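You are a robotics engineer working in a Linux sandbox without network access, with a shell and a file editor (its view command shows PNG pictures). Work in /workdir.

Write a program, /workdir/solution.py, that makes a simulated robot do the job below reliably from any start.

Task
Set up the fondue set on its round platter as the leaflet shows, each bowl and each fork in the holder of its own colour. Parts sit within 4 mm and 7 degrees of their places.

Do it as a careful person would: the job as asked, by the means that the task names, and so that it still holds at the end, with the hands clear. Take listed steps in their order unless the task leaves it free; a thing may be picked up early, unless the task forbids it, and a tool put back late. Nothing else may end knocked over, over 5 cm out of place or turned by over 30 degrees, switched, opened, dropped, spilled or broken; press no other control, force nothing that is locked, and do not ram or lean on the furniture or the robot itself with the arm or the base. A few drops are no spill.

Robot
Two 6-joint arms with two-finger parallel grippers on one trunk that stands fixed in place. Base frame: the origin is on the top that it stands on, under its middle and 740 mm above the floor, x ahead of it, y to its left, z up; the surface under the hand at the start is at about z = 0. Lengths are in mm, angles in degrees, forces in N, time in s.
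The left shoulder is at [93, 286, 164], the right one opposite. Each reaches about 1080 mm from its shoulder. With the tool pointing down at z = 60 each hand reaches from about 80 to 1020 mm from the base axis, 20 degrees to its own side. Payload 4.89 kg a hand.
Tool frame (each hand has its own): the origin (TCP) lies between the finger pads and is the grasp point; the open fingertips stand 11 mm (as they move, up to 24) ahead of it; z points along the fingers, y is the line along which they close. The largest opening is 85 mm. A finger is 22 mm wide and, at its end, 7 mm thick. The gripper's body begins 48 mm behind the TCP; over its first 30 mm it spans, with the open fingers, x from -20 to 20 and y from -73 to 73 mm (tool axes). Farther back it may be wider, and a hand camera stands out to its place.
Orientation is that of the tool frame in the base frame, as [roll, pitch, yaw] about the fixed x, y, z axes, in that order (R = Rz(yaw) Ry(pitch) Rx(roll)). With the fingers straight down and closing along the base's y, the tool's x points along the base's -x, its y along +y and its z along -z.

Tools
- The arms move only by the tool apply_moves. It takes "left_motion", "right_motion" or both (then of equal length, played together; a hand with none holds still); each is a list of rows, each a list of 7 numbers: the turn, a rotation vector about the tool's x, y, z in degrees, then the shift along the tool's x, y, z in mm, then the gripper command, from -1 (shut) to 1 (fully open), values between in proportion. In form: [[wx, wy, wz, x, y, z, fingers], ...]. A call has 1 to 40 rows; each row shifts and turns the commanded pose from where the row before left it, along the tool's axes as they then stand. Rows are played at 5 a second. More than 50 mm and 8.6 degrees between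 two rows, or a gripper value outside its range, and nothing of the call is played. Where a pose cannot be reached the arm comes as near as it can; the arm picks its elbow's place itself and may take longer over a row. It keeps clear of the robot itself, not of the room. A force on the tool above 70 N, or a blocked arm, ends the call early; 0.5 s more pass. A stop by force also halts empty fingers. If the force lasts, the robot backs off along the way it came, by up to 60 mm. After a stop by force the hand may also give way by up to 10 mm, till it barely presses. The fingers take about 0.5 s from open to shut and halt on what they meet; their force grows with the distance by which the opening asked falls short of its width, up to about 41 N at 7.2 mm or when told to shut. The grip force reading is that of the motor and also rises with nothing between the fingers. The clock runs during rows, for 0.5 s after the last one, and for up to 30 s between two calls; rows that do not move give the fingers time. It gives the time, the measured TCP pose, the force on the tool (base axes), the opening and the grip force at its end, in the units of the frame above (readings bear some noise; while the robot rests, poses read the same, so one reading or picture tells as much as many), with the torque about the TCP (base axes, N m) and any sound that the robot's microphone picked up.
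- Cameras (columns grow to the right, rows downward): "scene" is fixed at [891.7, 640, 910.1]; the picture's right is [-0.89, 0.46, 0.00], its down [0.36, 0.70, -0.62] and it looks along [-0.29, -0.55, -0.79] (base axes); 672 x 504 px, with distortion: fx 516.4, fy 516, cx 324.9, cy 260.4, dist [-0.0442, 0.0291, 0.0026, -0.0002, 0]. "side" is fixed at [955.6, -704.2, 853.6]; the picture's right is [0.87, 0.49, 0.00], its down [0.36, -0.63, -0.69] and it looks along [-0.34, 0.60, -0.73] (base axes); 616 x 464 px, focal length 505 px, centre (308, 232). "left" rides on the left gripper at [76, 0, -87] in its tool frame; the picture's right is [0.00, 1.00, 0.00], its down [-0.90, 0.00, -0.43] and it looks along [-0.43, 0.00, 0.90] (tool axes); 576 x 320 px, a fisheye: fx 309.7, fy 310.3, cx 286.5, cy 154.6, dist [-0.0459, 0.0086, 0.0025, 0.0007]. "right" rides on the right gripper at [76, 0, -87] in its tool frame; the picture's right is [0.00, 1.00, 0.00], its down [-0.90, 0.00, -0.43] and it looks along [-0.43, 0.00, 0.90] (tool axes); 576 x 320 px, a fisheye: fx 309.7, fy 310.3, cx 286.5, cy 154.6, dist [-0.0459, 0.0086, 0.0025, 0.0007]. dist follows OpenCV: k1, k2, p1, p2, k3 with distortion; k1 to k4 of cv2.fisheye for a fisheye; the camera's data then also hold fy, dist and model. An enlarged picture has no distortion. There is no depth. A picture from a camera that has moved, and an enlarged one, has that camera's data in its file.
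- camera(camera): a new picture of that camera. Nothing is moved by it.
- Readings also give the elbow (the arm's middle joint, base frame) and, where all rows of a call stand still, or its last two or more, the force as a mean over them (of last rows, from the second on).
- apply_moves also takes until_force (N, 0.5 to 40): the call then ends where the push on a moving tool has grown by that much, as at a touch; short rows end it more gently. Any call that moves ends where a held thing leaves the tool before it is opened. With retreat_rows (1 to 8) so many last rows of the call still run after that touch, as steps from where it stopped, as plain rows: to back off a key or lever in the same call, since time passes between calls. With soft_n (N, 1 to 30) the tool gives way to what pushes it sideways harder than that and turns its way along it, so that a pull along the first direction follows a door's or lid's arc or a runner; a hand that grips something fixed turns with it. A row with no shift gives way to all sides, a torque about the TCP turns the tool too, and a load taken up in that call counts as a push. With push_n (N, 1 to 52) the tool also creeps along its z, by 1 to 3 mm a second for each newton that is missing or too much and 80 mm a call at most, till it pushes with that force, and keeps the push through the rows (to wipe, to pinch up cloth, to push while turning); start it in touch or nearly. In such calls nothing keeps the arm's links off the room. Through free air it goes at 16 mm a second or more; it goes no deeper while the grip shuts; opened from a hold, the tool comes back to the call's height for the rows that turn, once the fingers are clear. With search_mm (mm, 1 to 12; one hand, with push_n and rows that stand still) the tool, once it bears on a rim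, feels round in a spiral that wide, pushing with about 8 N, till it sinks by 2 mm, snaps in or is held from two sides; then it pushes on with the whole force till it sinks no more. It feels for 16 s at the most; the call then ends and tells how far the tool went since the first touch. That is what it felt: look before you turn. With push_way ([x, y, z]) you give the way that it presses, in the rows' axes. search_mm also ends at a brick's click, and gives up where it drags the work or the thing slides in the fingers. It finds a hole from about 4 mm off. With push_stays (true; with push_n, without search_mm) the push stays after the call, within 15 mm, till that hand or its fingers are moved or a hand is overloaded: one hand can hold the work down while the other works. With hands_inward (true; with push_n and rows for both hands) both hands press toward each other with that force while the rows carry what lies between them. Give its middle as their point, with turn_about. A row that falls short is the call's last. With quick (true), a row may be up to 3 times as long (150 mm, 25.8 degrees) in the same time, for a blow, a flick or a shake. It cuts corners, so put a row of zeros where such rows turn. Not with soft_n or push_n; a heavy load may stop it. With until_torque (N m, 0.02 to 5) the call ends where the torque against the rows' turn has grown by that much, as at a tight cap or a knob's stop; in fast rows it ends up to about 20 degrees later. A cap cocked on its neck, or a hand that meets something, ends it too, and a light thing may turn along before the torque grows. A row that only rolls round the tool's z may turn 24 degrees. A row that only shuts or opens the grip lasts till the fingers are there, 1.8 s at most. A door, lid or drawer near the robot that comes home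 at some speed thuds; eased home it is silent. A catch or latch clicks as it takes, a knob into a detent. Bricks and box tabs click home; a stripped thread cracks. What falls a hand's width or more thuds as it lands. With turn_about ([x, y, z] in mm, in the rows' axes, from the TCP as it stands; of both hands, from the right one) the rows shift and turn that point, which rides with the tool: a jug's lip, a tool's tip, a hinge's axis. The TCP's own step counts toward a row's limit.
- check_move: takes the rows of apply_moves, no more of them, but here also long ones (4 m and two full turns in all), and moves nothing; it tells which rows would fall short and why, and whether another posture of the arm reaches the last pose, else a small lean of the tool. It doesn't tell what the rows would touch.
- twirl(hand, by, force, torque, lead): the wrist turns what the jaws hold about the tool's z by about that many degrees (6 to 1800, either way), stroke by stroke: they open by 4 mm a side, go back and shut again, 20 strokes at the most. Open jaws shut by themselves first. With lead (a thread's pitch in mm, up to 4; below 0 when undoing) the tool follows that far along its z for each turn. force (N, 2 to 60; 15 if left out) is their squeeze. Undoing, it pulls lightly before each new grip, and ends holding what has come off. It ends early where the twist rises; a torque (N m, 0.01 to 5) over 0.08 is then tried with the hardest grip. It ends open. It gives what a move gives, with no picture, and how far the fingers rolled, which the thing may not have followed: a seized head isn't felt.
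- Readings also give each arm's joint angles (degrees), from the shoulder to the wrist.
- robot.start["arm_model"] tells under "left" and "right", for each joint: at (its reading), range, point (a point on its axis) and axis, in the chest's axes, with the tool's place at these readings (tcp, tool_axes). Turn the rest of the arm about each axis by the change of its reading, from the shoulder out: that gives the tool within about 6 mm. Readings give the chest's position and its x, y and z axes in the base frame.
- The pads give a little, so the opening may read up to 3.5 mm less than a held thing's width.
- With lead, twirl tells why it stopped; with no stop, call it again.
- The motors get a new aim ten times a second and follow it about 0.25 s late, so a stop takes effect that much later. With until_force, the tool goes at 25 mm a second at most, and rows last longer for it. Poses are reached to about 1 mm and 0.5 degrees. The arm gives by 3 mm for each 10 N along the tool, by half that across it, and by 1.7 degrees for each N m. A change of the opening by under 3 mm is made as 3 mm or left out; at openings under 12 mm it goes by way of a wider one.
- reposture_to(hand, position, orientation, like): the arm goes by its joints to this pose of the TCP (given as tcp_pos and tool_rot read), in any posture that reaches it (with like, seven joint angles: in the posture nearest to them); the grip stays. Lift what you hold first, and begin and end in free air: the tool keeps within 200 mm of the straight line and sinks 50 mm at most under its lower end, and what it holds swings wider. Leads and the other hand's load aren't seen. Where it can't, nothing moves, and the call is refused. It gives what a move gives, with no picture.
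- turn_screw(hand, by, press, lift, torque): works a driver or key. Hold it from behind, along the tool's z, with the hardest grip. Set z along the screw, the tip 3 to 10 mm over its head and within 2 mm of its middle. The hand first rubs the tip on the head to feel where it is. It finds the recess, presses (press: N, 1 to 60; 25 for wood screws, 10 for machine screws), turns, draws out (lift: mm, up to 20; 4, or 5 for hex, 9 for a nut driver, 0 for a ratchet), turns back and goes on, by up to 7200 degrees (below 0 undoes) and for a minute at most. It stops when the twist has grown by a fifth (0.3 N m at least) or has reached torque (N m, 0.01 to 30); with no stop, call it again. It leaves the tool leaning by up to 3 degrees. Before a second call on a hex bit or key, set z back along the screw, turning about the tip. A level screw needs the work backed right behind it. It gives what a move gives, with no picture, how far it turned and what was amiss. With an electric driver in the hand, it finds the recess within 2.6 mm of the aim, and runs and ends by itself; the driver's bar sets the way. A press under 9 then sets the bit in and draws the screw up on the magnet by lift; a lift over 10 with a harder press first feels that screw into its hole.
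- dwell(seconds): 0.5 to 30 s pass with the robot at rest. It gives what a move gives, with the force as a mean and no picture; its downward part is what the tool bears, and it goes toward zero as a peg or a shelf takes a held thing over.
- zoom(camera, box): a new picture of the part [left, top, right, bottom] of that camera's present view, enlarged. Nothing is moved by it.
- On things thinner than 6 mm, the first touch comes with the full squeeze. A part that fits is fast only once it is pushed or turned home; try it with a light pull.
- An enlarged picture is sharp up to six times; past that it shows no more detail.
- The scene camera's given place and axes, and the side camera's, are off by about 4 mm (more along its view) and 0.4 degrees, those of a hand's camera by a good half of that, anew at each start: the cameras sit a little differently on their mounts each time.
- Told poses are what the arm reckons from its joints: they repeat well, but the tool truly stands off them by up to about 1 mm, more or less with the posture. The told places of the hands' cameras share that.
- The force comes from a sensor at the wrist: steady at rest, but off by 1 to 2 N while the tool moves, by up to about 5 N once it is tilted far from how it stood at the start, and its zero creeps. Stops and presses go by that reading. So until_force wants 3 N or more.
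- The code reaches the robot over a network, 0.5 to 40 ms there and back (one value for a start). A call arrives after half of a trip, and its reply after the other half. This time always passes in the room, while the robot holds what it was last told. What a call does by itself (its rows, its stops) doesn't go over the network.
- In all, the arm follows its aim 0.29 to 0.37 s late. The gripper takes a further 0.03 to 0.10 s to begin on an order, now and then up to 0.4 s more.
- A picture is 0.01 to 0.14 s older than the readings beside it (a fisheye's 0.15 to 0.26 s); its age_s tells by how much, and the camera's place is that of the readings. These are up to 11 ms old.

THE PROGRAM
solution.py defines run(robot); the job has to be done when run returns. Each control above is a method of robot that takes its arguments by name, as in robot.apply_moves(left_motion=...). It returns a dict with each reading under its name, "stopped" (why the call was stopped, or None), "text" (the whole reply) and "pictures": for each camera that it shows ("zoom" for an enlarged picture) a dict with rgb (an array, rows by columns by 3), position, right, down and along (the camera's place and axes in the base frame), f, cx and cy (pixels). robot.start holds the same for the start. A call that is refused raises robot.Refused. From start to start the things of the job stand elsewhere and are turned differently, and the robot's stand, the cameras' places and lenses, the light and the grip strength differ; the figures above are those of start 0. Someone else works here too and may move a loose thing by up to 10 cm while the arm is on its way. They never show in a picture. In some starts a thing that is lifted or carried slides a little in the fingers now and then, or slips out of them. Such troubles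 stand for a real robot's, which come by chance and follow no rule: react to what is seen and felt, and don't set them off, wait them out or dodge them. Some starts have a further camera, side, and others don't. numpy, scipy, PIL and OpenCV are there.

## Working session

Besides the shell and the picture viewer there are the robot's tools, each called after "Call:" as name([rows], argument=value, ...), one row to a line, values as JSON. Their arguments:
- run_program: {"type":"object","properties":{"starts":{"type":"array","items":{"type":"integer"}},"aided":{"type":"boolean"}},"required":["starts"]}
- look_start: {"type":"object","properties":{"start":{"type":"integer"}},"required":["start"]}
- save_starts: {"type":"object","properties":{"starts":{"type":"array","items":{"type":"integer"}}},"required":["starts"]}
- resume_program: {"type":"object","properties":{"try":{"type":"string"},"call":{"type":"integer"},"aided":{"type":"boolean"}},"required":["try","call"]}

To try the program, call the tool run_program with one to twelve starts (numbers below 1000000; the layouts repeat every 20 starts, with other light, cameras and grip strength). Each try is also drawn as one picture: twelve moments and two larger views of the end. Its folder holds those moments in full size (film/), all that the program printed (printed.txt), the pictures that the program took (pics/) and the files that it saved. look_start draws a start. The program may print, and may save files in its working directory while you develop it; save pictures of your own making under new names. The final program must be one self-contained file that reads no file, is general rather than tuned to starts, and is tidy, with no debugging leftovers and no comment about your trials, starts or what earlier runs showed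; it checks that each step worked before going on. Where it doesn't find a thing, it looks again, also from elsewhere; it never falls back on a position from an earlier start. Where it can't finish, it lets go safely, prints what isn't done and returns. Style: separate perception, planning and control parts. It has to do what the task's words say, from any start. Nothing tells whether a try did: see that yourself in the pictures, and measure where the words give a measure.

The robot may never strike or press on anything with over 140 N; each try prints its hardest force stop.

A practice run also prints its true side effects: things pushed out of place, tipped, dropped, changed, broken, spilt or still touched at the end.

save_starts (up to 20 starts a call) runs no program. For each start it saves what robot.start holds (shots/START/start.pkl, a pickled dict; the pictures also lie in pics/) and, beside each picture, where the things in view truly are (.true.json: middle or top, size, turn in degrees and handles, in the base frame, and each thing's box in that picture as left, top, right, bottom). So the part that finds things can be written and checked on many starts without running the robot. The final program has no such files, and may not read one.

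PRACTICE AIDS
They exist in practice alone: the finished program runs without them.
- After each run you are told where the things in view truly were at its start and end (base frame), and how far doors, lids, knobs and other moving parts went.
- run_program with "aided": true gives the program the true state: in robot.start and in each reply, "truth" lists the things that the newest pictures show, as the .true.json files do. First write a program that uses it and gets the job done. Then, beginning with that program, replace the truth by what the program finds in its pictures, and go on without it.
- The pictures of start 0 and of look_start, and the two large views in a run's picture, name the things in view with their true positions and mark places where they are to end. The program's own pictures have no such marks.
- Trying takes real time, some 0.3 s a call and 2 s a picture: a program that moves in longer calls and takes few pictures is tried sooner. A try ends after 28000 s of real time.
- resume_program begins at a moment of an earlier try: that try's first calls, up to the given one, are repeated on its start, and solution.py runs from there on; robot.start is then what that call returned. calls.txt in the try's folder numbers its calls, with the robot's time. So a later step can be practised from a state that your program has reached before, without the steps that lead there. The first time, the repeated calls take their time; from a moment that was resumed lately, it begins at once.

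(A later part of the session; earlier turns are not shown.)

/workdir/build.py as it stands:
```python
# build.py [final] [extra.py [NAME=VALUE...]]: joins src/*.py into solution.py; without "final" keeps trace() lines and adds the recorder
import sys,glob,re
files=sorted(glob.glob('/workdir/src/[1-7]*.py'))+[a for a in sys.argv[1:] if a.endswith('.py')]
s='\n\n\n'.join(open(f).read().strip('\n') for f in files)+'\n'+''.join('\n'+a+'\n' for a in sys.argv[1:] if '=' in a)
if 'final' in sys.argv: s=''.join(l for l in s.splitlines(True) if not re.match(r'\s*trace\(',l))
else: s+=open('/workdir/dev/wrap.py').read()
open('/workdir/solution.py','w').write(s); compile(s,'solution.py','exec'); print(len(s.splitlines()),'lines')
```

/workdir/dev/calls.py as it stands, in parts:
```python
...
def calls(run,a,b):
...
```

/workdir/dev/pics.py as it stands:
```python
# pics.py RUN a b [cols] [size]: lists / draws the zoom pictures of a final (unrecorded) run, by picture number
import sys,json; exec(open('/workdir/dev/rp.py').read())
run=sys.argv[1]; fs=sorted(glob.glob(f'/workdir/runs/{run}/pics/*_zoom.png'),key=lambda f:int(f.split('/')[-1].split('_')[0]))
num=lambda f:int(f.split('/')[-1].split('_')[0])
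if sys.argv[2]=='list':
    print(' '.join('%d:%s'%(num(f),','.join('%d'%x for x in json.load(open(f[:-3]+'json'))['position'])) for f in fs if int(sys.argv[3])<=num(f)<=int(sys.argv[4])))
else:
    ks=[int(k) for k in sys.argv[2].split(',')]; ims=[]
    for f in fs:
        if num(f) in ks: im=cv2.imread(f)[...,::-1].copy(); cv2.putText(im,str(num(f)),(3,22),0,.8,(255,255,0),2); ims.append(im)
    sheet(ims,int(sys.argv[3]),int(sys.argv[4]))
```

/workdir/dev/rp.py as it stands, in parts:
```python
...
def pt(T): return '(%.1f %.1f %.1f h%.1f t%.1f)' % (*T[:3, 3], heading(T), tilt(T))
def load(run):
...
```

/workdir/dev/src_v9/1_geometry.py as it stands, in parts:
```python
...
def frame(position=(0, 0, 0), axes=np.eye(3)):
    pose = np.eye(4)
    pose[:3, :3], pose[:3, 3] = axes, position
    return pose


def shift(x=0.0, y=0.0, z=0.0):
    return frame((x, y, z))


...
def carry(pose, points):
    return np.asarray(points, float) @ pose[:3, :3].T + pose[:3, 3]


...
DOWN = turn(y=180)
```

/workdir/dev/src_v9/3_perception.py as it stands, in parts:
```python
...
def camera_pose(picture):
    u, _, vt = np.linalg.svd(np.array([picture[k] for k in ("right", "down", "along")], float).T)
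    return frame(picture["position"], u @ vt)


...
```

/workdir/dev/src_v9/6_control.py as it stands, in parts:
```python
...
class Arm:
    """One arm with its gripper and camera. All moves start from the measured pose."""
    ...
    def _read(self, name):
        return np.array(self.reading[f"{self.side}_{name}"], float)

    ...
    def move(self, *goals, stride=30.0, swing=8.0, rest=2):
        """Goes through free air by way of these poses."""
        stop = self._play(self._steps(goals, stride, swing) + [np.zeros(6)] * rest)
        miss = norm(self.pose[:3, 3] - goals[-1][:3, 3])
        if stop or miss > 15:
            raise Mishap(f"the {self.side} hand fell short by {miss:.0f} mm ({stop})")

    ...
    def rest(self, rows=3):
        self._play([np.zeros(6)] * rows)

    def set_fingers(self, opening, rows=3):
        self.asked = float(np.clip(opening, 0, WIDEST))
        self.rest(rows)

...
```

View /workdir/v/a.png

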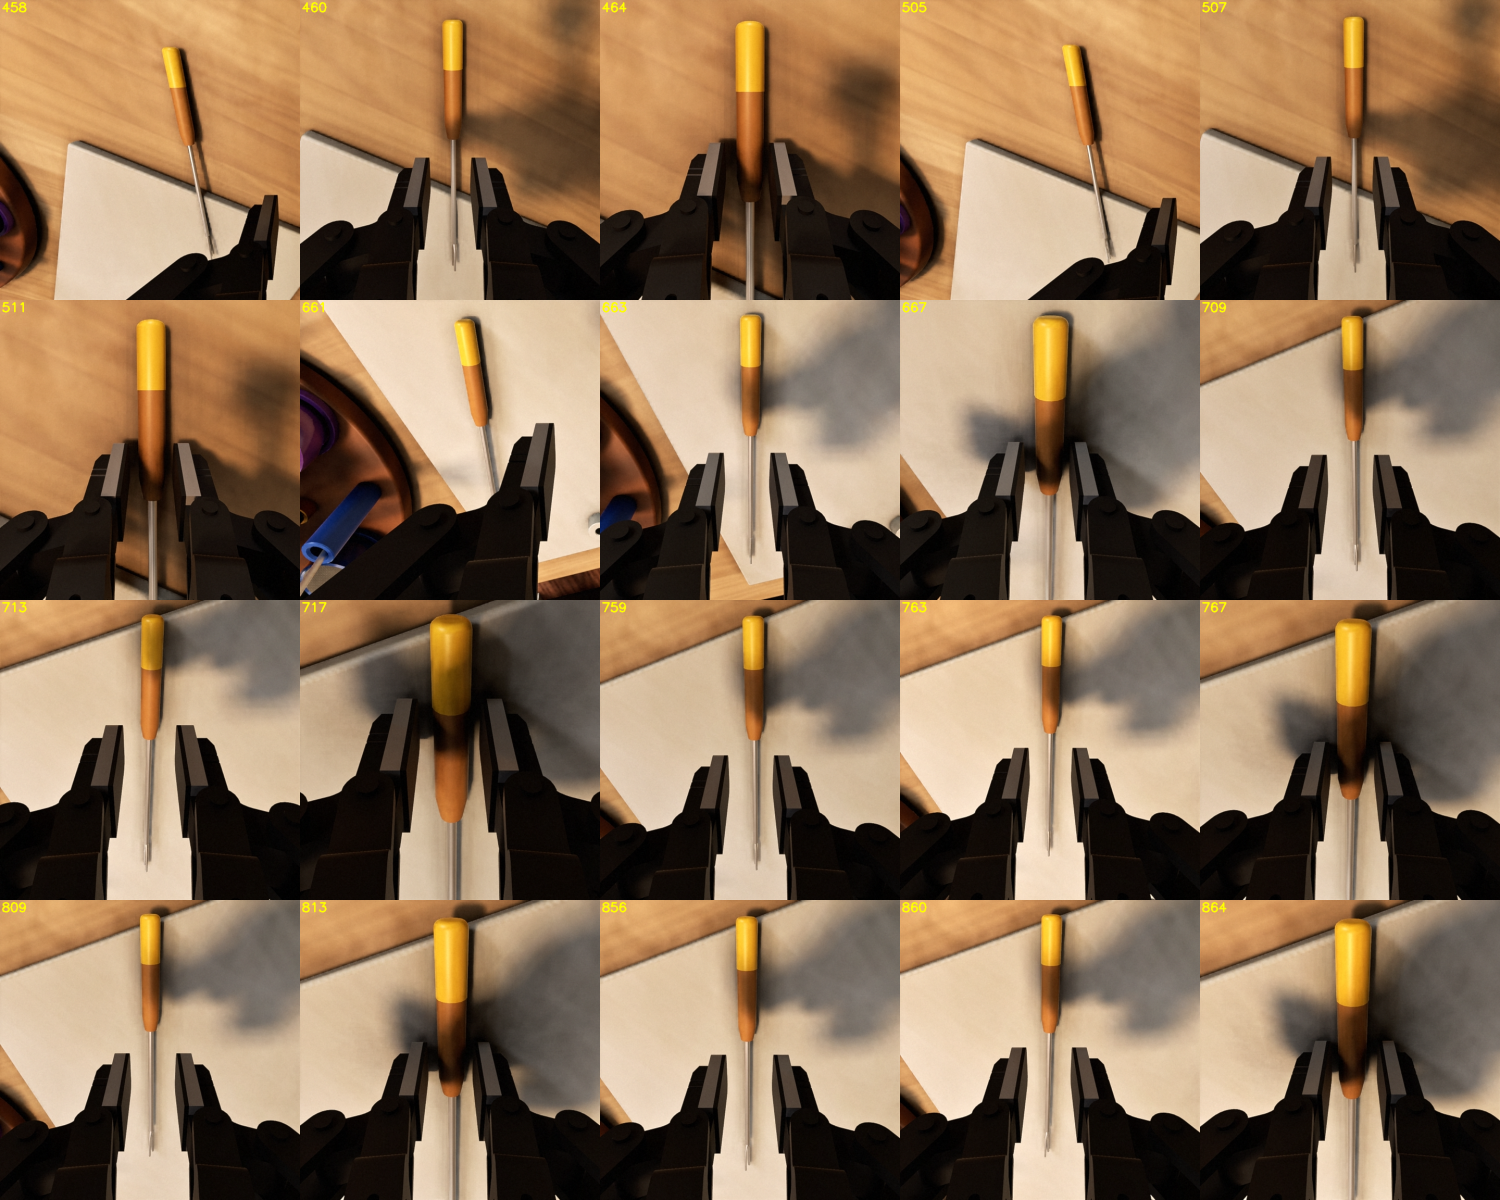

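```bash
cd /workdir && cat > dev/tp.py <<'E'
# tp.py RUN n...: tool poses of a final run's pictures
import sys,json; exec(open('/workdir/dev/rp.py').read())
s=pickle.load(open('/workdir/shots/0/start.pkl','rb'))
tool0=frame(s['left_tcp_pos'],Rotation.from_euler('xyz',s['left_tool_rot'],degrees=True).as_matrix()); M=inv(tool0)@camera_pose(s['pictures']['left'])
for n in sys.argv[2:]:
    j=json.load(open(f'/workdir/runs/{sys.argv[1]}/pics/{n}_zoom.json')); T=camera_pose(j)@inv(M)
    print(n,pt(T@DOWN),'z axis',T[:3,2],'y axis',T[:3,1],'tips',carry(T,(0,0,24.4)))
E
python3 dev/tp.py 054_start511 464 511 667 713 717 767 813 864; python3 dev/pics.py 054_start501 list 470 1000 | tr ' ' '\n' | grep -v -E ",4(69|70|71)$" | tr '\n' ' '
```

```text
464 (328.4 273.8 29.5 h27.7 t16.2) z axis [-0.25 -0.13 -0.96] y axis [-0.46  0.89  0.  ] tips [322.38 270.63   6.05]
511 (330.7 274.2 29.5 h26.8 t16.6) z axis [-0.25 -0.13 -0.96] y axis [-0.45  0.89  0.  ] tips [324.48 271.11   6.12]
667 (529.2 245.3 39.1 h-19.2 t2.3) z axis [ 0.04  0.01 -1.  ] y axis [0.33 0.94 0.03] tips [530.13 245.62  14.73]
713 (417.2 317.4 110.9 h-18.7 t0.2) z axis [ 0. -0. -1.] y axis [ 0.32  0.95 -0.  ] tips [417.26 317.34  86.51]
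717 (417.7 317.1 38.7 h-20.4 t0.2) z axis [ 0. -0. -1.] y axis [ 0.35  0.94 -0.  ] tips [417.77 317.04  14.29]
767 (440.2 309.0 37.0 h-18.9 t2.8) z axis [ 0.05 -0.01 -1.  ] y axis [0.32 0.95 0.  ] tips [441.38 308.63  12.67]
813 (441.1 305.4 38.8 h-19.1 t3.6) z axis [ 0.01 -0.06 -1.  ] y axis [ 0.33  0.94 -0.06] tips [441.21 303.9   14.5 ]
864 (441.4 309.3 37.3 h-19.2 t3.4) z axis [ 0.06 -0.01 -1.  ] y axis [0.33 0.94 0.01] tips [442.81 309.    12.99]
471:569,442,299 476:386,-8,384 477:386,-8,384 491:371,-16,373 492:371,-16,373 494:626,362,396 496:641,441,356 499:645,442,299 504:592,42,382 505:592,42,382 518:598,54,376 519:598,54,376 521:584,363,396 523:601,441,357 526:606,441,299 553:387,-366,472 566:253,365,223 568:285,264,182 570:250,363,216 572:285,264,177 574:252,365,217 576:283,264,178 578:248,365,217 580:284,262,178 604:402,-411,472 616:251,362,229 619:283,261,187 621:231,364,233 623:261,263,193 627:284,266,137 667:510,363,400 669:524,443,361 672:531,442,299 676:507,165,382 677:507,165,382 691:513,178,374 692:513,178,374 694:404,384,229 696:416,296,188 700:409,297,119 736:436,375,235 738:459,284,196 740:491,363,238 742:510,272,198 746:509,272,126 787:358,426,233 789:369,337,192 791:352,424,237 793:367,335,197 797:362,333,125 835:358,427,232 837:369,337,192 839:358,430,234 841:370,341,194 845:363,339,120 885:359,428,234 887:371,339,193 889:360,425,232 891:372,337,194 895:363,336,119 930:630,-411,472 935:359,427,239 937:372,339,198 939:354,424,237 941:368,336,197 945:363,337,120 
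```

```bash
cd /workdir && python3 dev/pics.py 054_start501 568,580,619,623,627,696,700,738,742,746,793,797,841,845,891,895,941,945 6 250; python3 dev/tp.py 054_start501 627 700 746 797 845 895 945
```

```text
627 (335.5 274.2 34.5 h8.9 t14.3) z axis [-0.24 -0.04 -0.97] y axis [-0.15  0.99 -0.  ] tips [329.5  273.22  10.9 ]
700 (485.4 269.7 37.5 h-19.6 t3.8) z axis [ 0.06 -0.02 -1.  ] y axis [ 0.33  0.94 -0.  ] tips [486.94 269.18  13.1 ]
746 (582.7 251.2 39.3 h-15.3 t0.3) z axis [ 0. -0. -1.] y axis [ 0.26  0.96 -0.  ] tips [582.81 251.18  14.95]
797 (438.9 309.3 42.3 h-18.9 t3.5) z axis [ 0.06  0.01 -1.  ] y axis [0.32 0.95 0.03] tips [440.43 309.45  17.96]
845 (440.0 315.0 37.8 h-18.5 t3.8) z axis [ 0.07  0.   -1.  ] y axis [0.32 0.95 0.02] tips [441.57 315.04  13.45]
895 (440.6 310.8 37.7 h-18.4 t4.0) z axis [ 0.07 -0.01 -1.  ] y axis [0.32 0.95 0.02] tips [442.3  310.67  13.32]
945 (439.6 310.2 38.3 h-19.2 t3.6) z axis [ 0.06 -0.02 -1.  ] y axis [0.33 0.94 0.  ] tips [441.05 309.76  13.98]
```

View /workdir/v/a.png

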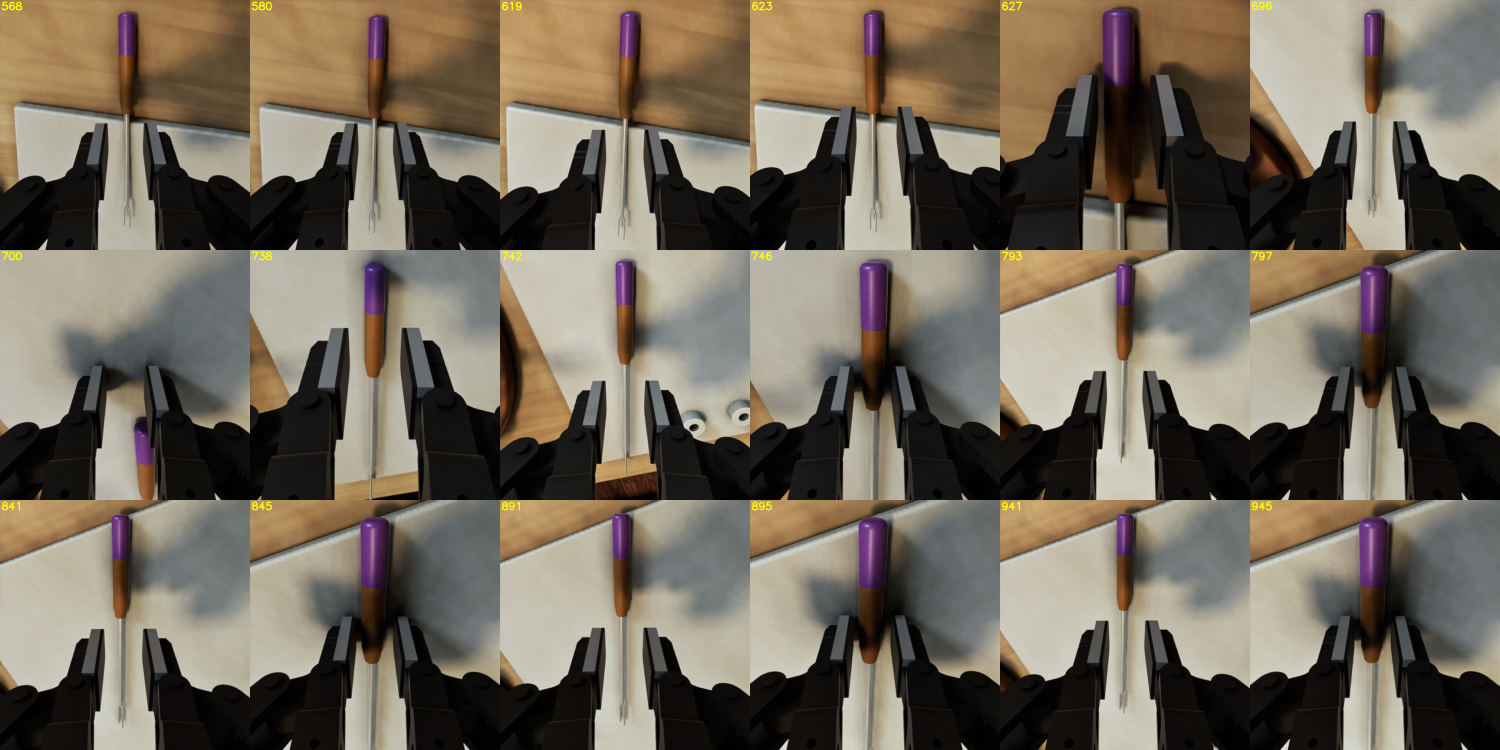

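```bash
cd /workdir && python3 - <<'E'
T={int(l.split()[0]):float(l.split()[1]) for l in open('runs/054_start511/calls.txt')}
for c in (422,467,617,666,715,760,809,854):
    print(c,[round(T[k]-T[k-1],1) for k in range(c-2,c+11)])
E
python3 dev/pics.py 054_start511 list 892 1000 | tr ' ' '\n' | grep -v -E ",4(69|70|71)$" | tr '\n' ' '; cat dev/calls.py; cat dev/j7.py; cat dev/drop.sh dev/fd.sh
```

```text
422 [1.3, 2.8, 0.1, 1.9, 1.5, 1.4, 1.5, 1.3, 1.5, 2.1, 1.7, 3.0, 0.0]
467 [1.3, 2.8, 0.0, 2.0, 1.7, 1.3, 5.1, 2.8, 2.2, 2.1, 2.3, 2.6, 0.0]
617 [1.2, 2.9, 0.0, 2.0, 1.4, 1.4, 4.1, 2.7, 1.5, 2.0, 2.3, 2.3, 0.0]
666 [1.3, 2.9, 0.0, 1.8, 1.5, 1.4, 3.0, 2.7, 1.5, 2.1, 2.3, 2.2, 0.0]
715 [1.3, 2.9, 0.0, 2.0, 0.7, 1.3, 3.1, 3.0, 2.1, 2.1, 2.3, 2.4, 0.0]
760 [1.3, 2.9, 0.0, 1.9, 1.5, 1.3, 3.0, 2.8, 1.5, 2.1, 2.2, 2.3, 0.0]
809 [1.2, 2.9, 0.0, 1.9, 1.5, 1.4, 3.0, 2.7, 1.5, 2.0, 2.3, 2.3, 0.0]
854 [1.3, 2.9, 0.0, 1.8, 1.5, 1.4, 3.0, 2.8, 1.5, 2.1, 2.2, 2.3, 0.0]
904:360,419,235 906:370,331,194 910:367,334,124 # calls.py RUN a b: the recorded calls a..b without decoding pictures
import sys,glob,pickle,numpy as np
def calls(run,a,b):
    fs=sorted(glob.glob(f'/workdir/runs/{run}/calls*.pkl')); st=[0]+[int(f[-9:-4]) for f in fs[1:]]
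    for f,n,e in zip(fs,st,st[1:]+[1e9]):
        if e<=a or n>b: continue
        h=open(f,'rb')
        while n<=b:
            try: r=pickle.load(h)
            except EOFError: break
            if n>=a: yield n,r
            n+=1
if __name__=='__main__':
    for n,(name,kw,rep) in calls(sys.argv[1],int(sys.argv[2]),int(sys.argv[3])):
        if name=='apply_moves':
            h='left' if 'left_motion' in kw else 'right'
            print(n,h,len(kw[h+'_motion']),rep[h+'_tcp_pos'],rep[h+'_tool_rot'],rep[h+'_joint angles'],rep[h+'_force'],rep[h+'_grip_width'],rep[h+'_elbow'],rep['stopped'])


def run(robot):
    """lets parts fall on their way now and then"""
    job = Job(robot) if 'RUN' not in globals() else prepare(robot)
    rng = np.random.default_rng(int(robot.start['pictures']['left']['rgb'].sum()) % 100000 + SEED)
    travel, install, dropped = job.travel, job.install, set()
    def fall(arm, goal, terrain, part=None, tip=None):
        if part is None or part.upset or part in dropped or rng.random() > CHANCE.get(part.sort, 0):
            return travel(arm, goal, terrain, part, tip)
        dropped.add(part)
        steps = arm._steps(route(terrain, arm.limb, arm.pose, goal, arm.opening, carry(arm.held, part.kind.hull), tip), 30, 8)
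        k = int(rng.integers(3, len(steps) - 2)); shut = 2 * arm.asked / WIDEST - 1; arm.asked = min(WIDEST, part.kind.width + 10)
        rows = [[*map(float, s), shut if i < k else 2 * arm.asked / WIDEST - 1] for i, s in enumerate(steps[:k + 3])]
        if not part.kind.stand and not part.kind.wall:
            lean = rng.choice([-1, 1]) * rng.uniform(0, 8)
            for row in rows[k - 3:k]:
                row[1] += lean; row[:3] = [float(a * min(1, 8.4 / (norm(row[:3]) + 1e-6))) for a in row[:3]]
        for i in range(0, len(rows), 40): arm.reading = arm.robot.apply_moves(**{arm.side + '_motion': rows[i:i + 40]})
        trace('DROP', part.name, k, len(steps), pt(arm.pose @ arm.held))
        raise Mishap('dropped')
    job.travel = fall; job.TRIES = globals().get('TRIES', 9); job.SWEEP_SHIFTS = job.SWEEP_SHIFTS[:globals().get('SWEEPS', 3)]
    job.look_round()
    while True:
        job.assemble()
        missing = [p for p in job.scene.parts if not p.fitted]
        if not missing: break
        part = max((p for p in missing if p.sort == missing[0].sort), key=lambda p: (p.upset, len(p.missed_at)))
        print('GIVEN UP', part.name); trace('GIVEN UP', part.name)
        if part.sort not in ('tin', 'crown', 'bowl', 'guard', 'fork'): break
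        job.scene.parts.remove(part)
    for arm in job.arms:
        with suppress(Mishap): job.park(arm)
#!/bin/bash
cd /workdir; python3 build.py dev/res.py dev/j9.py "RUN=None" DONE=15 "PL=(530.3,5.1,0.1)" "DROPS=$1"
#!/bin/bash
# fork drops without recovery, for 049_start14@339
cd /workdir; python3 build.py dev/res.py dev/j11.py "RUN='049_start14'" DONE=14 "PL=(573,8,-2.2)" "LEAF=(358,-222)" "SHARES=$1"
```

```bash
cd /workdir
cat > dev/j12.py <<'E'


def run(robot):
    import pickle
    s = pickle.load(open('/workdir/shots/0/start.pkl', 'rb'))
    s.update({k: v for k, v in robot.start.items() if k != 'pictures'}); robot.start = s
    arm = Arm(robot, 'left'); arm.asked = 21; P = arm.pose
    def show(t): print(t, pt(arm.pose @ DOWN), arm._read('force'), arm.opening, arm.reading.get('stopped'))
    show('start')
    for dz in (0, 1, 2, 3, -1):
        with suppress(Mishap): arm.move(shift(z=dz + 4) @ P, stride=2)
        with suppress(Mishap): arm.move(shift(z=dz) @ P, stride=1)
        show(f'dz {dz}')
        arm.set_fingers(1, 4); show('  shut')
        arm.rest(); show('  rest')
        arm.set_fingers(21, 4); show('  open')
E
python3 build.py dev/j12.py
```

```text
2139 lines
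```

Call:
resume_program(try="054_start511", call=715)

```text
start 511: the program ran to its end; ended at 1534 s after 25 calls; force stops 1, the hardest at 70 N; side effects: none; picture: runs/055_start511/film.png
truly, at the start (base frame, mm): fondue platter middle [530.0, 5.0, 41.0], turned 90.0 degrees; burner cup middle [423.0, -208.0, 29.0], turned 90.0 degrees; fuel gel tin middle [510.0, -205.0, 23.0], turned 90.0 degrees; burner crown middle [727.0, -457.0, 15.0], turned -89.0 degrees; trivet leg middle [680.0, 292.0, 59.0], turned 90.0 degrees; trivet leg middle [680.0, 338.0, 59.0], turned 90.0 degrees; trivet leg middle [680.0, 384.0, 59.0], turned 90.0 degrees; trivet ring middle [633.0, -255.0, 17.0], turned 90.0 degrees; fondue pan middle [535.0, -448.0, 48.0], turned 82.0 degrees; splash guard middle [465.0, 355.0, 25.0], turned 90.0 degrees; sauce bowl middle [507.0, 214.0, 30.0], turned 90.0 degrees; fondue fork middle [629.0, 442.0, 119.0], turned 90.0 degrees; sauce bowl middle [612.0, 354.0, 30.0], turned 58.0 degrees; fondue fork middle [553.0, 442.0, 119.0], turned 90.0 degrees; sauce bowl middle [680.0, 214.0, 30.0], turned 90.0 degrees; fondue fork middle [705.0, 442.0, 119.0], turned 90.0 degrees
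truly, at the end (base frame, mm): fondue platter middle [530.0, 5.0, 41.0], turned 90.0 degrees; burner cup middle [530.0, 4.0, 39.0], turned 136.0 degrees; fuel gel tin middle [529.0, 3.0, 37.0], turned 108.0 degrees; burner crown middle [530.0, 4.0, 58.0], turned 18.0 degrees; trivet leg middle [462.0, 5.0, 69.0], turned 105.0 degrees; trivet leg middle [564.0, -54.0, 69.0], turned -15.0 degrees; trivet leg middle [564.0, 64.0, 69.0], turned -75.0 degrees; trivet ring middle [528.0, 5.0, 109.0], turned 89.0 degrees; fondue pan middle [529.0, 4.0, 144.0], turned 92.0 degrees; splash guard middle [529.0, 5.0, 186.0], turned 59.0 degrees; sauce bowl middle [412.0, 4.0, 40.0], turned -60.0 degrees; fondue fork middle [421.0, -73.0, 129.0], turned 36.0 degrees; sauce bowl middle [493.0, -107.0, 40.0], turned -19.0 degrees; fondue fork middle [482.0, 295.0, 18.0], turned -111.0 degrees; sauce bowl middle [626.0, -65.0, 40.0], turned 70.0 degrees; fondue fork middle [660.0, 10.0, 130.0], turned 60.0 degrees
start (439.6 309.1 36.6 h-18.9 t2.8) [-0.1  1.8  1.1] 20.8 None
dz 0 (439.6 309.0 36.7 h-18.9 t2.8) [ 0.2  1.8 -1.1] 20.8 None
  shut (439.6 309.0 36.9 h-18.9 t2.9) [-0.4  1.4 -0.3] 12.0 None
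  rest (439.6 309.0 36.9 h-18.9 t2.8) [ 0.   1.3 -0.7] 12.0 None
  open (439.5 309.0 36.8 h-18.9 t2.8) [-0.6  1.5 -1. ] 20.8 None
dz 1 (438.9 309.3 36.8 h-18.9 t2.8) [ 0.1  1.4 -0.8] 20.8 None
  shut (438.9 309.3 36.8 h-18.9 t2.8) [ 0.   1.7 -0.5] 12.0 None
  rest (438.9 309.3 36.8 h-18.9 t2.8) [ 0.5  1.5 -0.3] 12.0 None
  open (438.9 309.3 36.7 h-18.9 t2.8) [ 0.1  1.9 -0.6] 20.8 None
dz 2 (439.4 308.8 39.1 h-18.9 t2.8) [-0.2  1.6 -0.7] 20.8 None
  shut (439.4 308.8 39.1 h-18.9 t2.8) [-0.5  1.3 -0.7] 12.0 None
  rest (439.4 308.8 39.1 h-18.9 t2.8) [-0.5  1.2 -0.4] 12.0 None
  open (439.4 308.8 39.1 h-18.9 t2.8) [-0.5  1.6 -0.3] 21.1 None
dz 3 (440.5 309.5 40.1 h-18.9 t2.8) [-0.1  1.  -0.2] 21.1 None
  shut (440.5 309.6 40.1 h-18.9 t2.8) [-0.5  1.  -0.3] 12.0 None
  rest (440.5 309.5 40.1 h-18.9 t2.8) [0.1 1.2 0. ] 12.0 None
  open (440.5 309.5 40.1 h-18.9 t2.8) [-0.2  1.  -0.5] 21.1 None
dz -1 (439.5 309.1 36.8 h-18.9 t2.7) [-0.9  2.2  4.1] 21.1 None
  shut (439.6 308.8 37.0 h-18.9 t2.7) [-2.4  0.3  5.8] 12.0 None
  rest (439.7 308.9 37.0 h-18.9 t2.7) [-2.3  0.6  6.4] 12.0 None
  open (439.7 308.9 37.0 h-18.9 t2.7) [-0.2  2.2 -1. ] 20.8 None
calls 25 sim 1534.4 cpu 0
```

```bash
cd /workdir && cat > dev/j12.py <<'E'


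def run(robot):
    import pickle
    s = pickle.load(open('/workdir/shots/0/start.pkl', 'rb'))
    s.update({k: v for k, v in robot.start.items() if k != 'pictures'}); robot.start = s
    arm = Arm(robot, 'left'); arm.asked = 21; P = arm.pose
    def show(t): print(t, pt(arm.pose @ DOWN), arm._read('force'), arm.opening, arm._read('grip_force'), arm.reading.get('stopped'))
    show('start')
    for dz in (0, -1, -2, -3, -1, -2, -3):
        if dz:
            with suppress(Mishap): arm.move(shift(z=dz) @ P, stride=2)
            show(f'dz {dz}')
        arm.set_fingers(1, 4); show('  shut')
        with suppress(Mishap): arm.move(shift(z=20) @ arm.pose, stride=10)
        show('  lift')
        with suppress(Mishap): arm.move(shift(z=1) @ P, stride=5)
        arm.set_fingers(21, 4); show('  open')
        with suppress(Mishap): arm.move(shift(z=5) @ P, stride=5)
E
python3 build.py dev/j12.py
```

```text
2142 lines
```

Call:
resume_program(try="054_start511", call=715)

```text
start 511: the program ran to its end; ended at 1559 s after 41 calls; force stops 5, the hardest at 70 N; side effects: fo right is still touched; picture: runs/056_start511/film.png
truly, at the start (base frame, mm): fondue platter middle [530.0, 5.0, 41.0], turned 90.0 degrees; burner cup middle [423.0, -208.0, 29.0], turned 90.0 degrees; fuel gel tin middle [510.0, -205.0, 23.0], turned 90.0 degrees; burner crown middle [727.0, -457.0, 15.0], turned -89.0 degrees; trivet leg middle [680.0, 292.0, 59.0], turned 90.0 degrees; trivet leg middle [680.0, 338.0, 59.0], turned 90.0 degrees; trivet leg middle [680.0, 384.0, 59.0], turned 90.0 degrees; trivet ring middle [633.0, -255.0, 17.0], turned 90.0 degrees; fondue pan middle [535.0, -448.0, 48.0], turned 82.0 degrees; splash guard middle [465.0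, 355.0, 25.0], turned 90.0 degrees; sauce bowl middle [507.0, 214.0, 30.0], turned 90.0 degrees; fondue fork middle [629.0, 442.0, 119.0], turned 90.0 degrees; sauce bowl middle [612.0, 354.0, 30.0], turned 58.0 degrees; fondue fork middle [553.0, 442.0, 119.0], turned 90.0 degrees; sauce bowl middle [680.0, 214.0, 30.0], turned 90.0 degrees; fondue fork middle [705.0, 442.0, 119.0], turned 90.0 degrees
truly, at the end (base frame, mm): fondue platter middle [530.0, 5.0, 41.0], turned 90.0 degrees; burner cup middle [530.0, 4.0, 39.0], turned 136.0 degrees; burner crown middle [530.0, 4.0, 58.0], turned 18.0 degrees; trivet leg middle [462.0, 5.0, 69.0], turned 105.0 degrees; trivet leg middle [564.0, -54.0, 69.0], turned -15.0 degrees; trivet leg middle [564.0, 64.0, 69.0], turned -75.0 degrees; trivet ring middle [528.0, 5.0, 109.0], turned 89.0 degrees; fondue pan middle [529.0, 4.0, 144.0], turned 92.0 degrees; splash guard middle [529.0, 5.0, 186.0], turned 59.0 degrees; sauce bowl middle [412.0, 4.0, 40.0], turned -60.0 degrees; fondue fork middle [421.0, -73.0, 129.0], turned 36.0 degrees; sauce bowl middle [493.0, -107.0, 40.0], turned -19.0 degrees; fondue fork middle [476.0, 293.0, 18.0], turned -111.0 degrees; sauce bowl middle [626.0, -65.0, 40.0], turned 70.0 degrees; fondue fork middle [660.0, 10.0, 130.0], turned 60.0 degrees; sauce bowl middle [626.0, 74.0, 40.0], turned 72.0 degrees
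[ 0.   0.9 -2. ] 12.0 30.0 None
  open (439.8 309.0 37.5 h-18.9 t2.8) [ 0.4  1.8 -0.9] 20.8 0.0 None
dz -1 (439.9 308.9 36.8 h-18.9 t2.8) [ 0.2  1.3 -0.8] 20.8 0.0 None
  shut (439.8 308.8 37.1 h-18.9 t2.9) [-0.1  1.4  2.1] 12.0 29.7 None
  lift (439.3 309.4 56.3 h-18.9 t2.9) [ 0.1  1.1 -0.9] 12.0 29.5 None
  open (440.1 309.3 37.9 h-18.9 t2.7) [ 0.5  2.  -0.5] 20.8 0.0 None
dz -2 (440.1 309.5 36.7 h-18.9 t2.6) [-2.4  1.7  4.5] 21.1 0.1 None
  shut (440.2 309.6 36.8 h-18.9 t2.5) [-1.4  1.5  4.4] 12.0 30.0 None
  lift (439.3 308.9 54.8 h-18.9 t2.5) [ 0.2  1.5 -1.7] 12.0 29.7 None
  open (440.4 308.7 38.0 h-18.9 t3.2) [ 0.1  1.6 -0.8] 20.8 0.1 None
dz -3 (440.2 308.6 36.6 h-18.9 t2.5) [-0.6  3.   7.6] 20.8 0.0 None
  shut (440.5 308.6 36.8 h-18.9 t2.5) [-1.8  1.3  8.4] 12.0 30.5 None
  lift (439.5 308.4 53.6 h-18.9 t2.5) [ 0.2  1.6 -1.3] 12.0 29.5 None
  open (439.7 309.0 37.8 h-18.9 t3.1) [ 0.   1.5 -0.2] 20.8 0.1 None
dz -1 (439.9 309.3 36.7 h-18.9 t2.6) [-0.7  2.1  2.1] 21.1 0.0 None
  shut (439.4 308.9 37.6 h-18.9 t2.7) [-0.8  0.8  0.2] 12.0 29.4 stopped in row 4 (left hand): the force on the tool passed its limit at 70 N (the readings are from after the stop); the commanded pose is now the measured one
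  lift (440.1 309.2 42.9 h-19.0 t3.0) [4.1 1.2 4.7] 12.0 29.7 stopped in row 1 (left hand): the force on the tool passed its limit at 70 N (the readings are from after the stop); the commanded pose is now the measured one
  open (439.3 308.7 36.8 h-18.9 t2.4) [ 0.   1.4 -1.1] 20.8 0.1 None
dz -2 (439.6 309.4 36.6 h-18.9 t2.9) [-0.6  2.6  4.7] 21.1 0.1 None
  shut (439.9 309.1 36.8 h-18.9 t2.9) [-0.9  1.6  6. ] 12.0 29.6 None
  lift (438.6 309.1 37.4 h-18.9 t2.5) [ 2.1 -0.6 -3.6] 12.0 29.6 stopped in row 1 (left hand): the force on the tool passed its limit at 70 N (the readings are from after the stop); the commanded pose is now the measured one
  open (441.1 309.1 37.1 h-18.9 t3.0) [ 0.1  1.  -1.2] 20.8 0.1 None
dz -3 (439.7 308.6 36.7 h-18.9 t2.7) [ 0.1  0.8 -0.4] 20.8 0.0 stopped in row 5 (left hand): the force on the tool passed its limit at 70 N (the readings are from after the stop); the commanded pose is now the measured one
  shut (439.7 308.6 36.9 h-18.9 t2.7) [0.2 0.7 0.2] 12.0 29.6 None
  lift (439.6 308.6 57.2 h-18.9 t2.7) [-0.3  1.4 -0.6] 0.0 24.1 stopped in row 4 (left hand): the held thing left the tool; the commanded pose is now the measured one
  open (440.2 309.2 48.6 h-18.9 t2.3) [ 0.2  1.6 -0.8] 20.8 0.0 None
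calls 41 sim 1558.6 cpu 0
```

```bash
cd /workdir
cat dev/rodsim.py | head -60; grep -h "at grip True" runs/05[3]*/trace.txt runs/043*/trace.txt | head; cat dev/ed.py; sed -n 20,46p dev/rp.py; nproc
```

```text
exec(open('/workdir/dev/sweeptest.py').read().split("if __name__")[0])
import os
sort=sys.argv[1]; name=sys.argv[2]; N=int(sys.argv[3]); trace=lambda *a:None
cache=f'/tmp/scene_{name}.pkl'
job,vs,d=setup(name); sc=job.scene
if not os.path.exists(cache):
    job.locate(vs); pickle.dump(([(p.pose,p.fitted) for p in sc.parts],[a for _,a in sc.stands],[s.height for s,_ in sc.stands],sc.mats,sc.leaflet,job.arms[0].limb.obstacle),open(cache,'wb'))
P,S,H,sc.mats,sc.leaflet,ob=pickle.load(open(cache,'rb')); del vs,d
for p,(a,b) in zip(sc.parts,P): p.pose,p.fitted=a,b
sc.stands=[(post(11,h),a) for a,h in zip(S,H)]
for a in job.arms: a.limb.obstacle=ob
part=[p for p in sc.parts if p.sort==sort and not p.fitted][-1]; k=part.kind
keep=[p for p in sc.parts if p is not part and p.pose is not None and not(p.fitted and p.pose[2,3]>100)]
low=Terrain(np.vstack([carry(at,s.skin) for s,at in sc.solids(*[p for p in sc.parts if p not in keep])+sc.stands]),())
rng=np.random.default_rng(0); hull=k.hull; mid=k.height/2 if sort=='leg' else 150
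def free(T): p=carry(T,hull); return (low.levels[1][low._cells(p)]-1.6<p[:,2]).all()
res=Counter(); n=0
while n<N:
    x,y=rng.uniform(430,720),rng.uniform(-130,400); on=sc.is_on_platter(np.array([x,y])); z=22 if on else 12 if y>170 else 0
    T=shift(x,y,z+k.radius)@turn(z=rng.uniform(0,360))@turn(y=90)@shift(z=-mid)
    if not free(T) or (len(sys.argv)>4 and not on): continue
    s=rng.choice([-1,1])
    for _ in range(int(rng.uniform(0,80))):
        U=T@shift(y=s); c=carry(U,(0,0,mid))
        if not free(U) or sc.is_on_platter(c[:2])!=on or (c[1]>170)!=(y>170): break
        T=U
    n+=1; part.pose=T; arm=min(job.arms,key=lambda arm:norm(carry(T,(0,0,k.tips))[:2]-arm.limb.base)); got=[]
    trace=lambda *a: got.append(a)
    try: g,_=job.plan_grip(arm,part); cost=got[-1][3]
    except Mishap: cost=np.inf
    cross=cost<TOUCHING and np.array_equal(g,cross_grip(k))
    res['platter' if on else 'mat' if z else 'table','cross' if cross else 'loose' if cost<TOUCHING else 'NONE']+=1
    if cost>=TOUCHING: part.pose=T; S=choose_shove(sc.terrain(part),arm.limb,k,T); print('none',S and (S[0][:3,3]-carry(T,(0,0,mid)),(S[1]-S[0])[:3,3]),carry(inv(sc.platter)@T,(0,0,mid)).round(),round(np.degrees(np.arctan2(T[1,2],T[0,2]))),round(cost,0),flush=True)
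print(sorted(res.items()))
if name.endswith('17_183'):
    for c,h in(((493,156),0.3),((502,158),-1.3),((540,160),0),((430,172),0),((680,172),0),((722,300),90)):
        T=shift(*c,7)@turn(z=h)@turn(y=90)@shift(z=-46); part.pose=T; arm=job.arms[0]; got=[]; job.plan_grip(arm,part); part.pose=T
        t0=time.time(); S=choose_shove(sc.terrain(part),arm.limb,k,T); print(c,got[-1][2:],S and (S[0][:3,3],(S[1]-S[0])[:3,3]),time.time()-t0)
def sub(f,*pairs):
    import glob
    f=glob.glob(f'/workdir/src/{f}_*.py')[0]; s=open(f).read()
    for a,b in zip(pairs[::2],pairs[1::2]):
        assert s.count(a)==1,(s.count(a),a); s=s.replace(a,b)
    open(f,'w').write(s)
def between(f,a,b,new):
    import glob
    f=glob.glob(f'/workdir/src/{f}_*.py')[0]; s=open(f).read(); assert s.count(a)==1,(s.count(a),a); i=s.index(a); j=s.index(b,i) if b else len(s)
    open(f,'w').write(s[:i]+new+s[j:])
class Fake:
    class Refused(Exception): pass
    def __init__(s,calls): s.start=calls[0][2]; s.calls=calls; s.n=0
    def __getattr__(s,name):
        def call(**kw):
            s.n+=1
            if s.n>=len(s.calls) or s.calls[s.n][0]!=name: raise SystemExit(f'diverged at {s.n}')
            return s.calls[s.n][2]
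        return call
def views(calls):
    arms={h:Arm(Fake(calls),h) for h in('left','right')}; V={}
    for i,(n,kw,rep) in enumerate(calls):
        if n=='apply_moves':
            for h in arms:
                if h+'_motion' in kw: arms[h].reading=rep
        if n=='zoom':
            p=rep['pictures']['zoom']; a=arms.get(kw['camera'])
            V[i]=View(p,a.pose,a.mount,a.opening) if a else View(p,camera_pose(p),np.eye(4)); V[i].side=kw['camera']
    return V
def draw(v,items=(),tag='',mask=False):
    im=v.rgb.copy()
    if mask: im[v.free<.5]//=2; im[v.free<.5]+=np.uint8([0,0,90])
    for m,T in items:
        o=Outline(v,m,T)
        if len(o.points):
            for u in o.pixels(T[None])[0]: cv2.circle(im,(int(u[0]*16),int(u[1]*16)),14,(0,255,255),-1,cv2.LINE_AA,4)
    cv2.putText(im,str(tag),(3,16),0,.55,(255,255,0),2); return im
2
```

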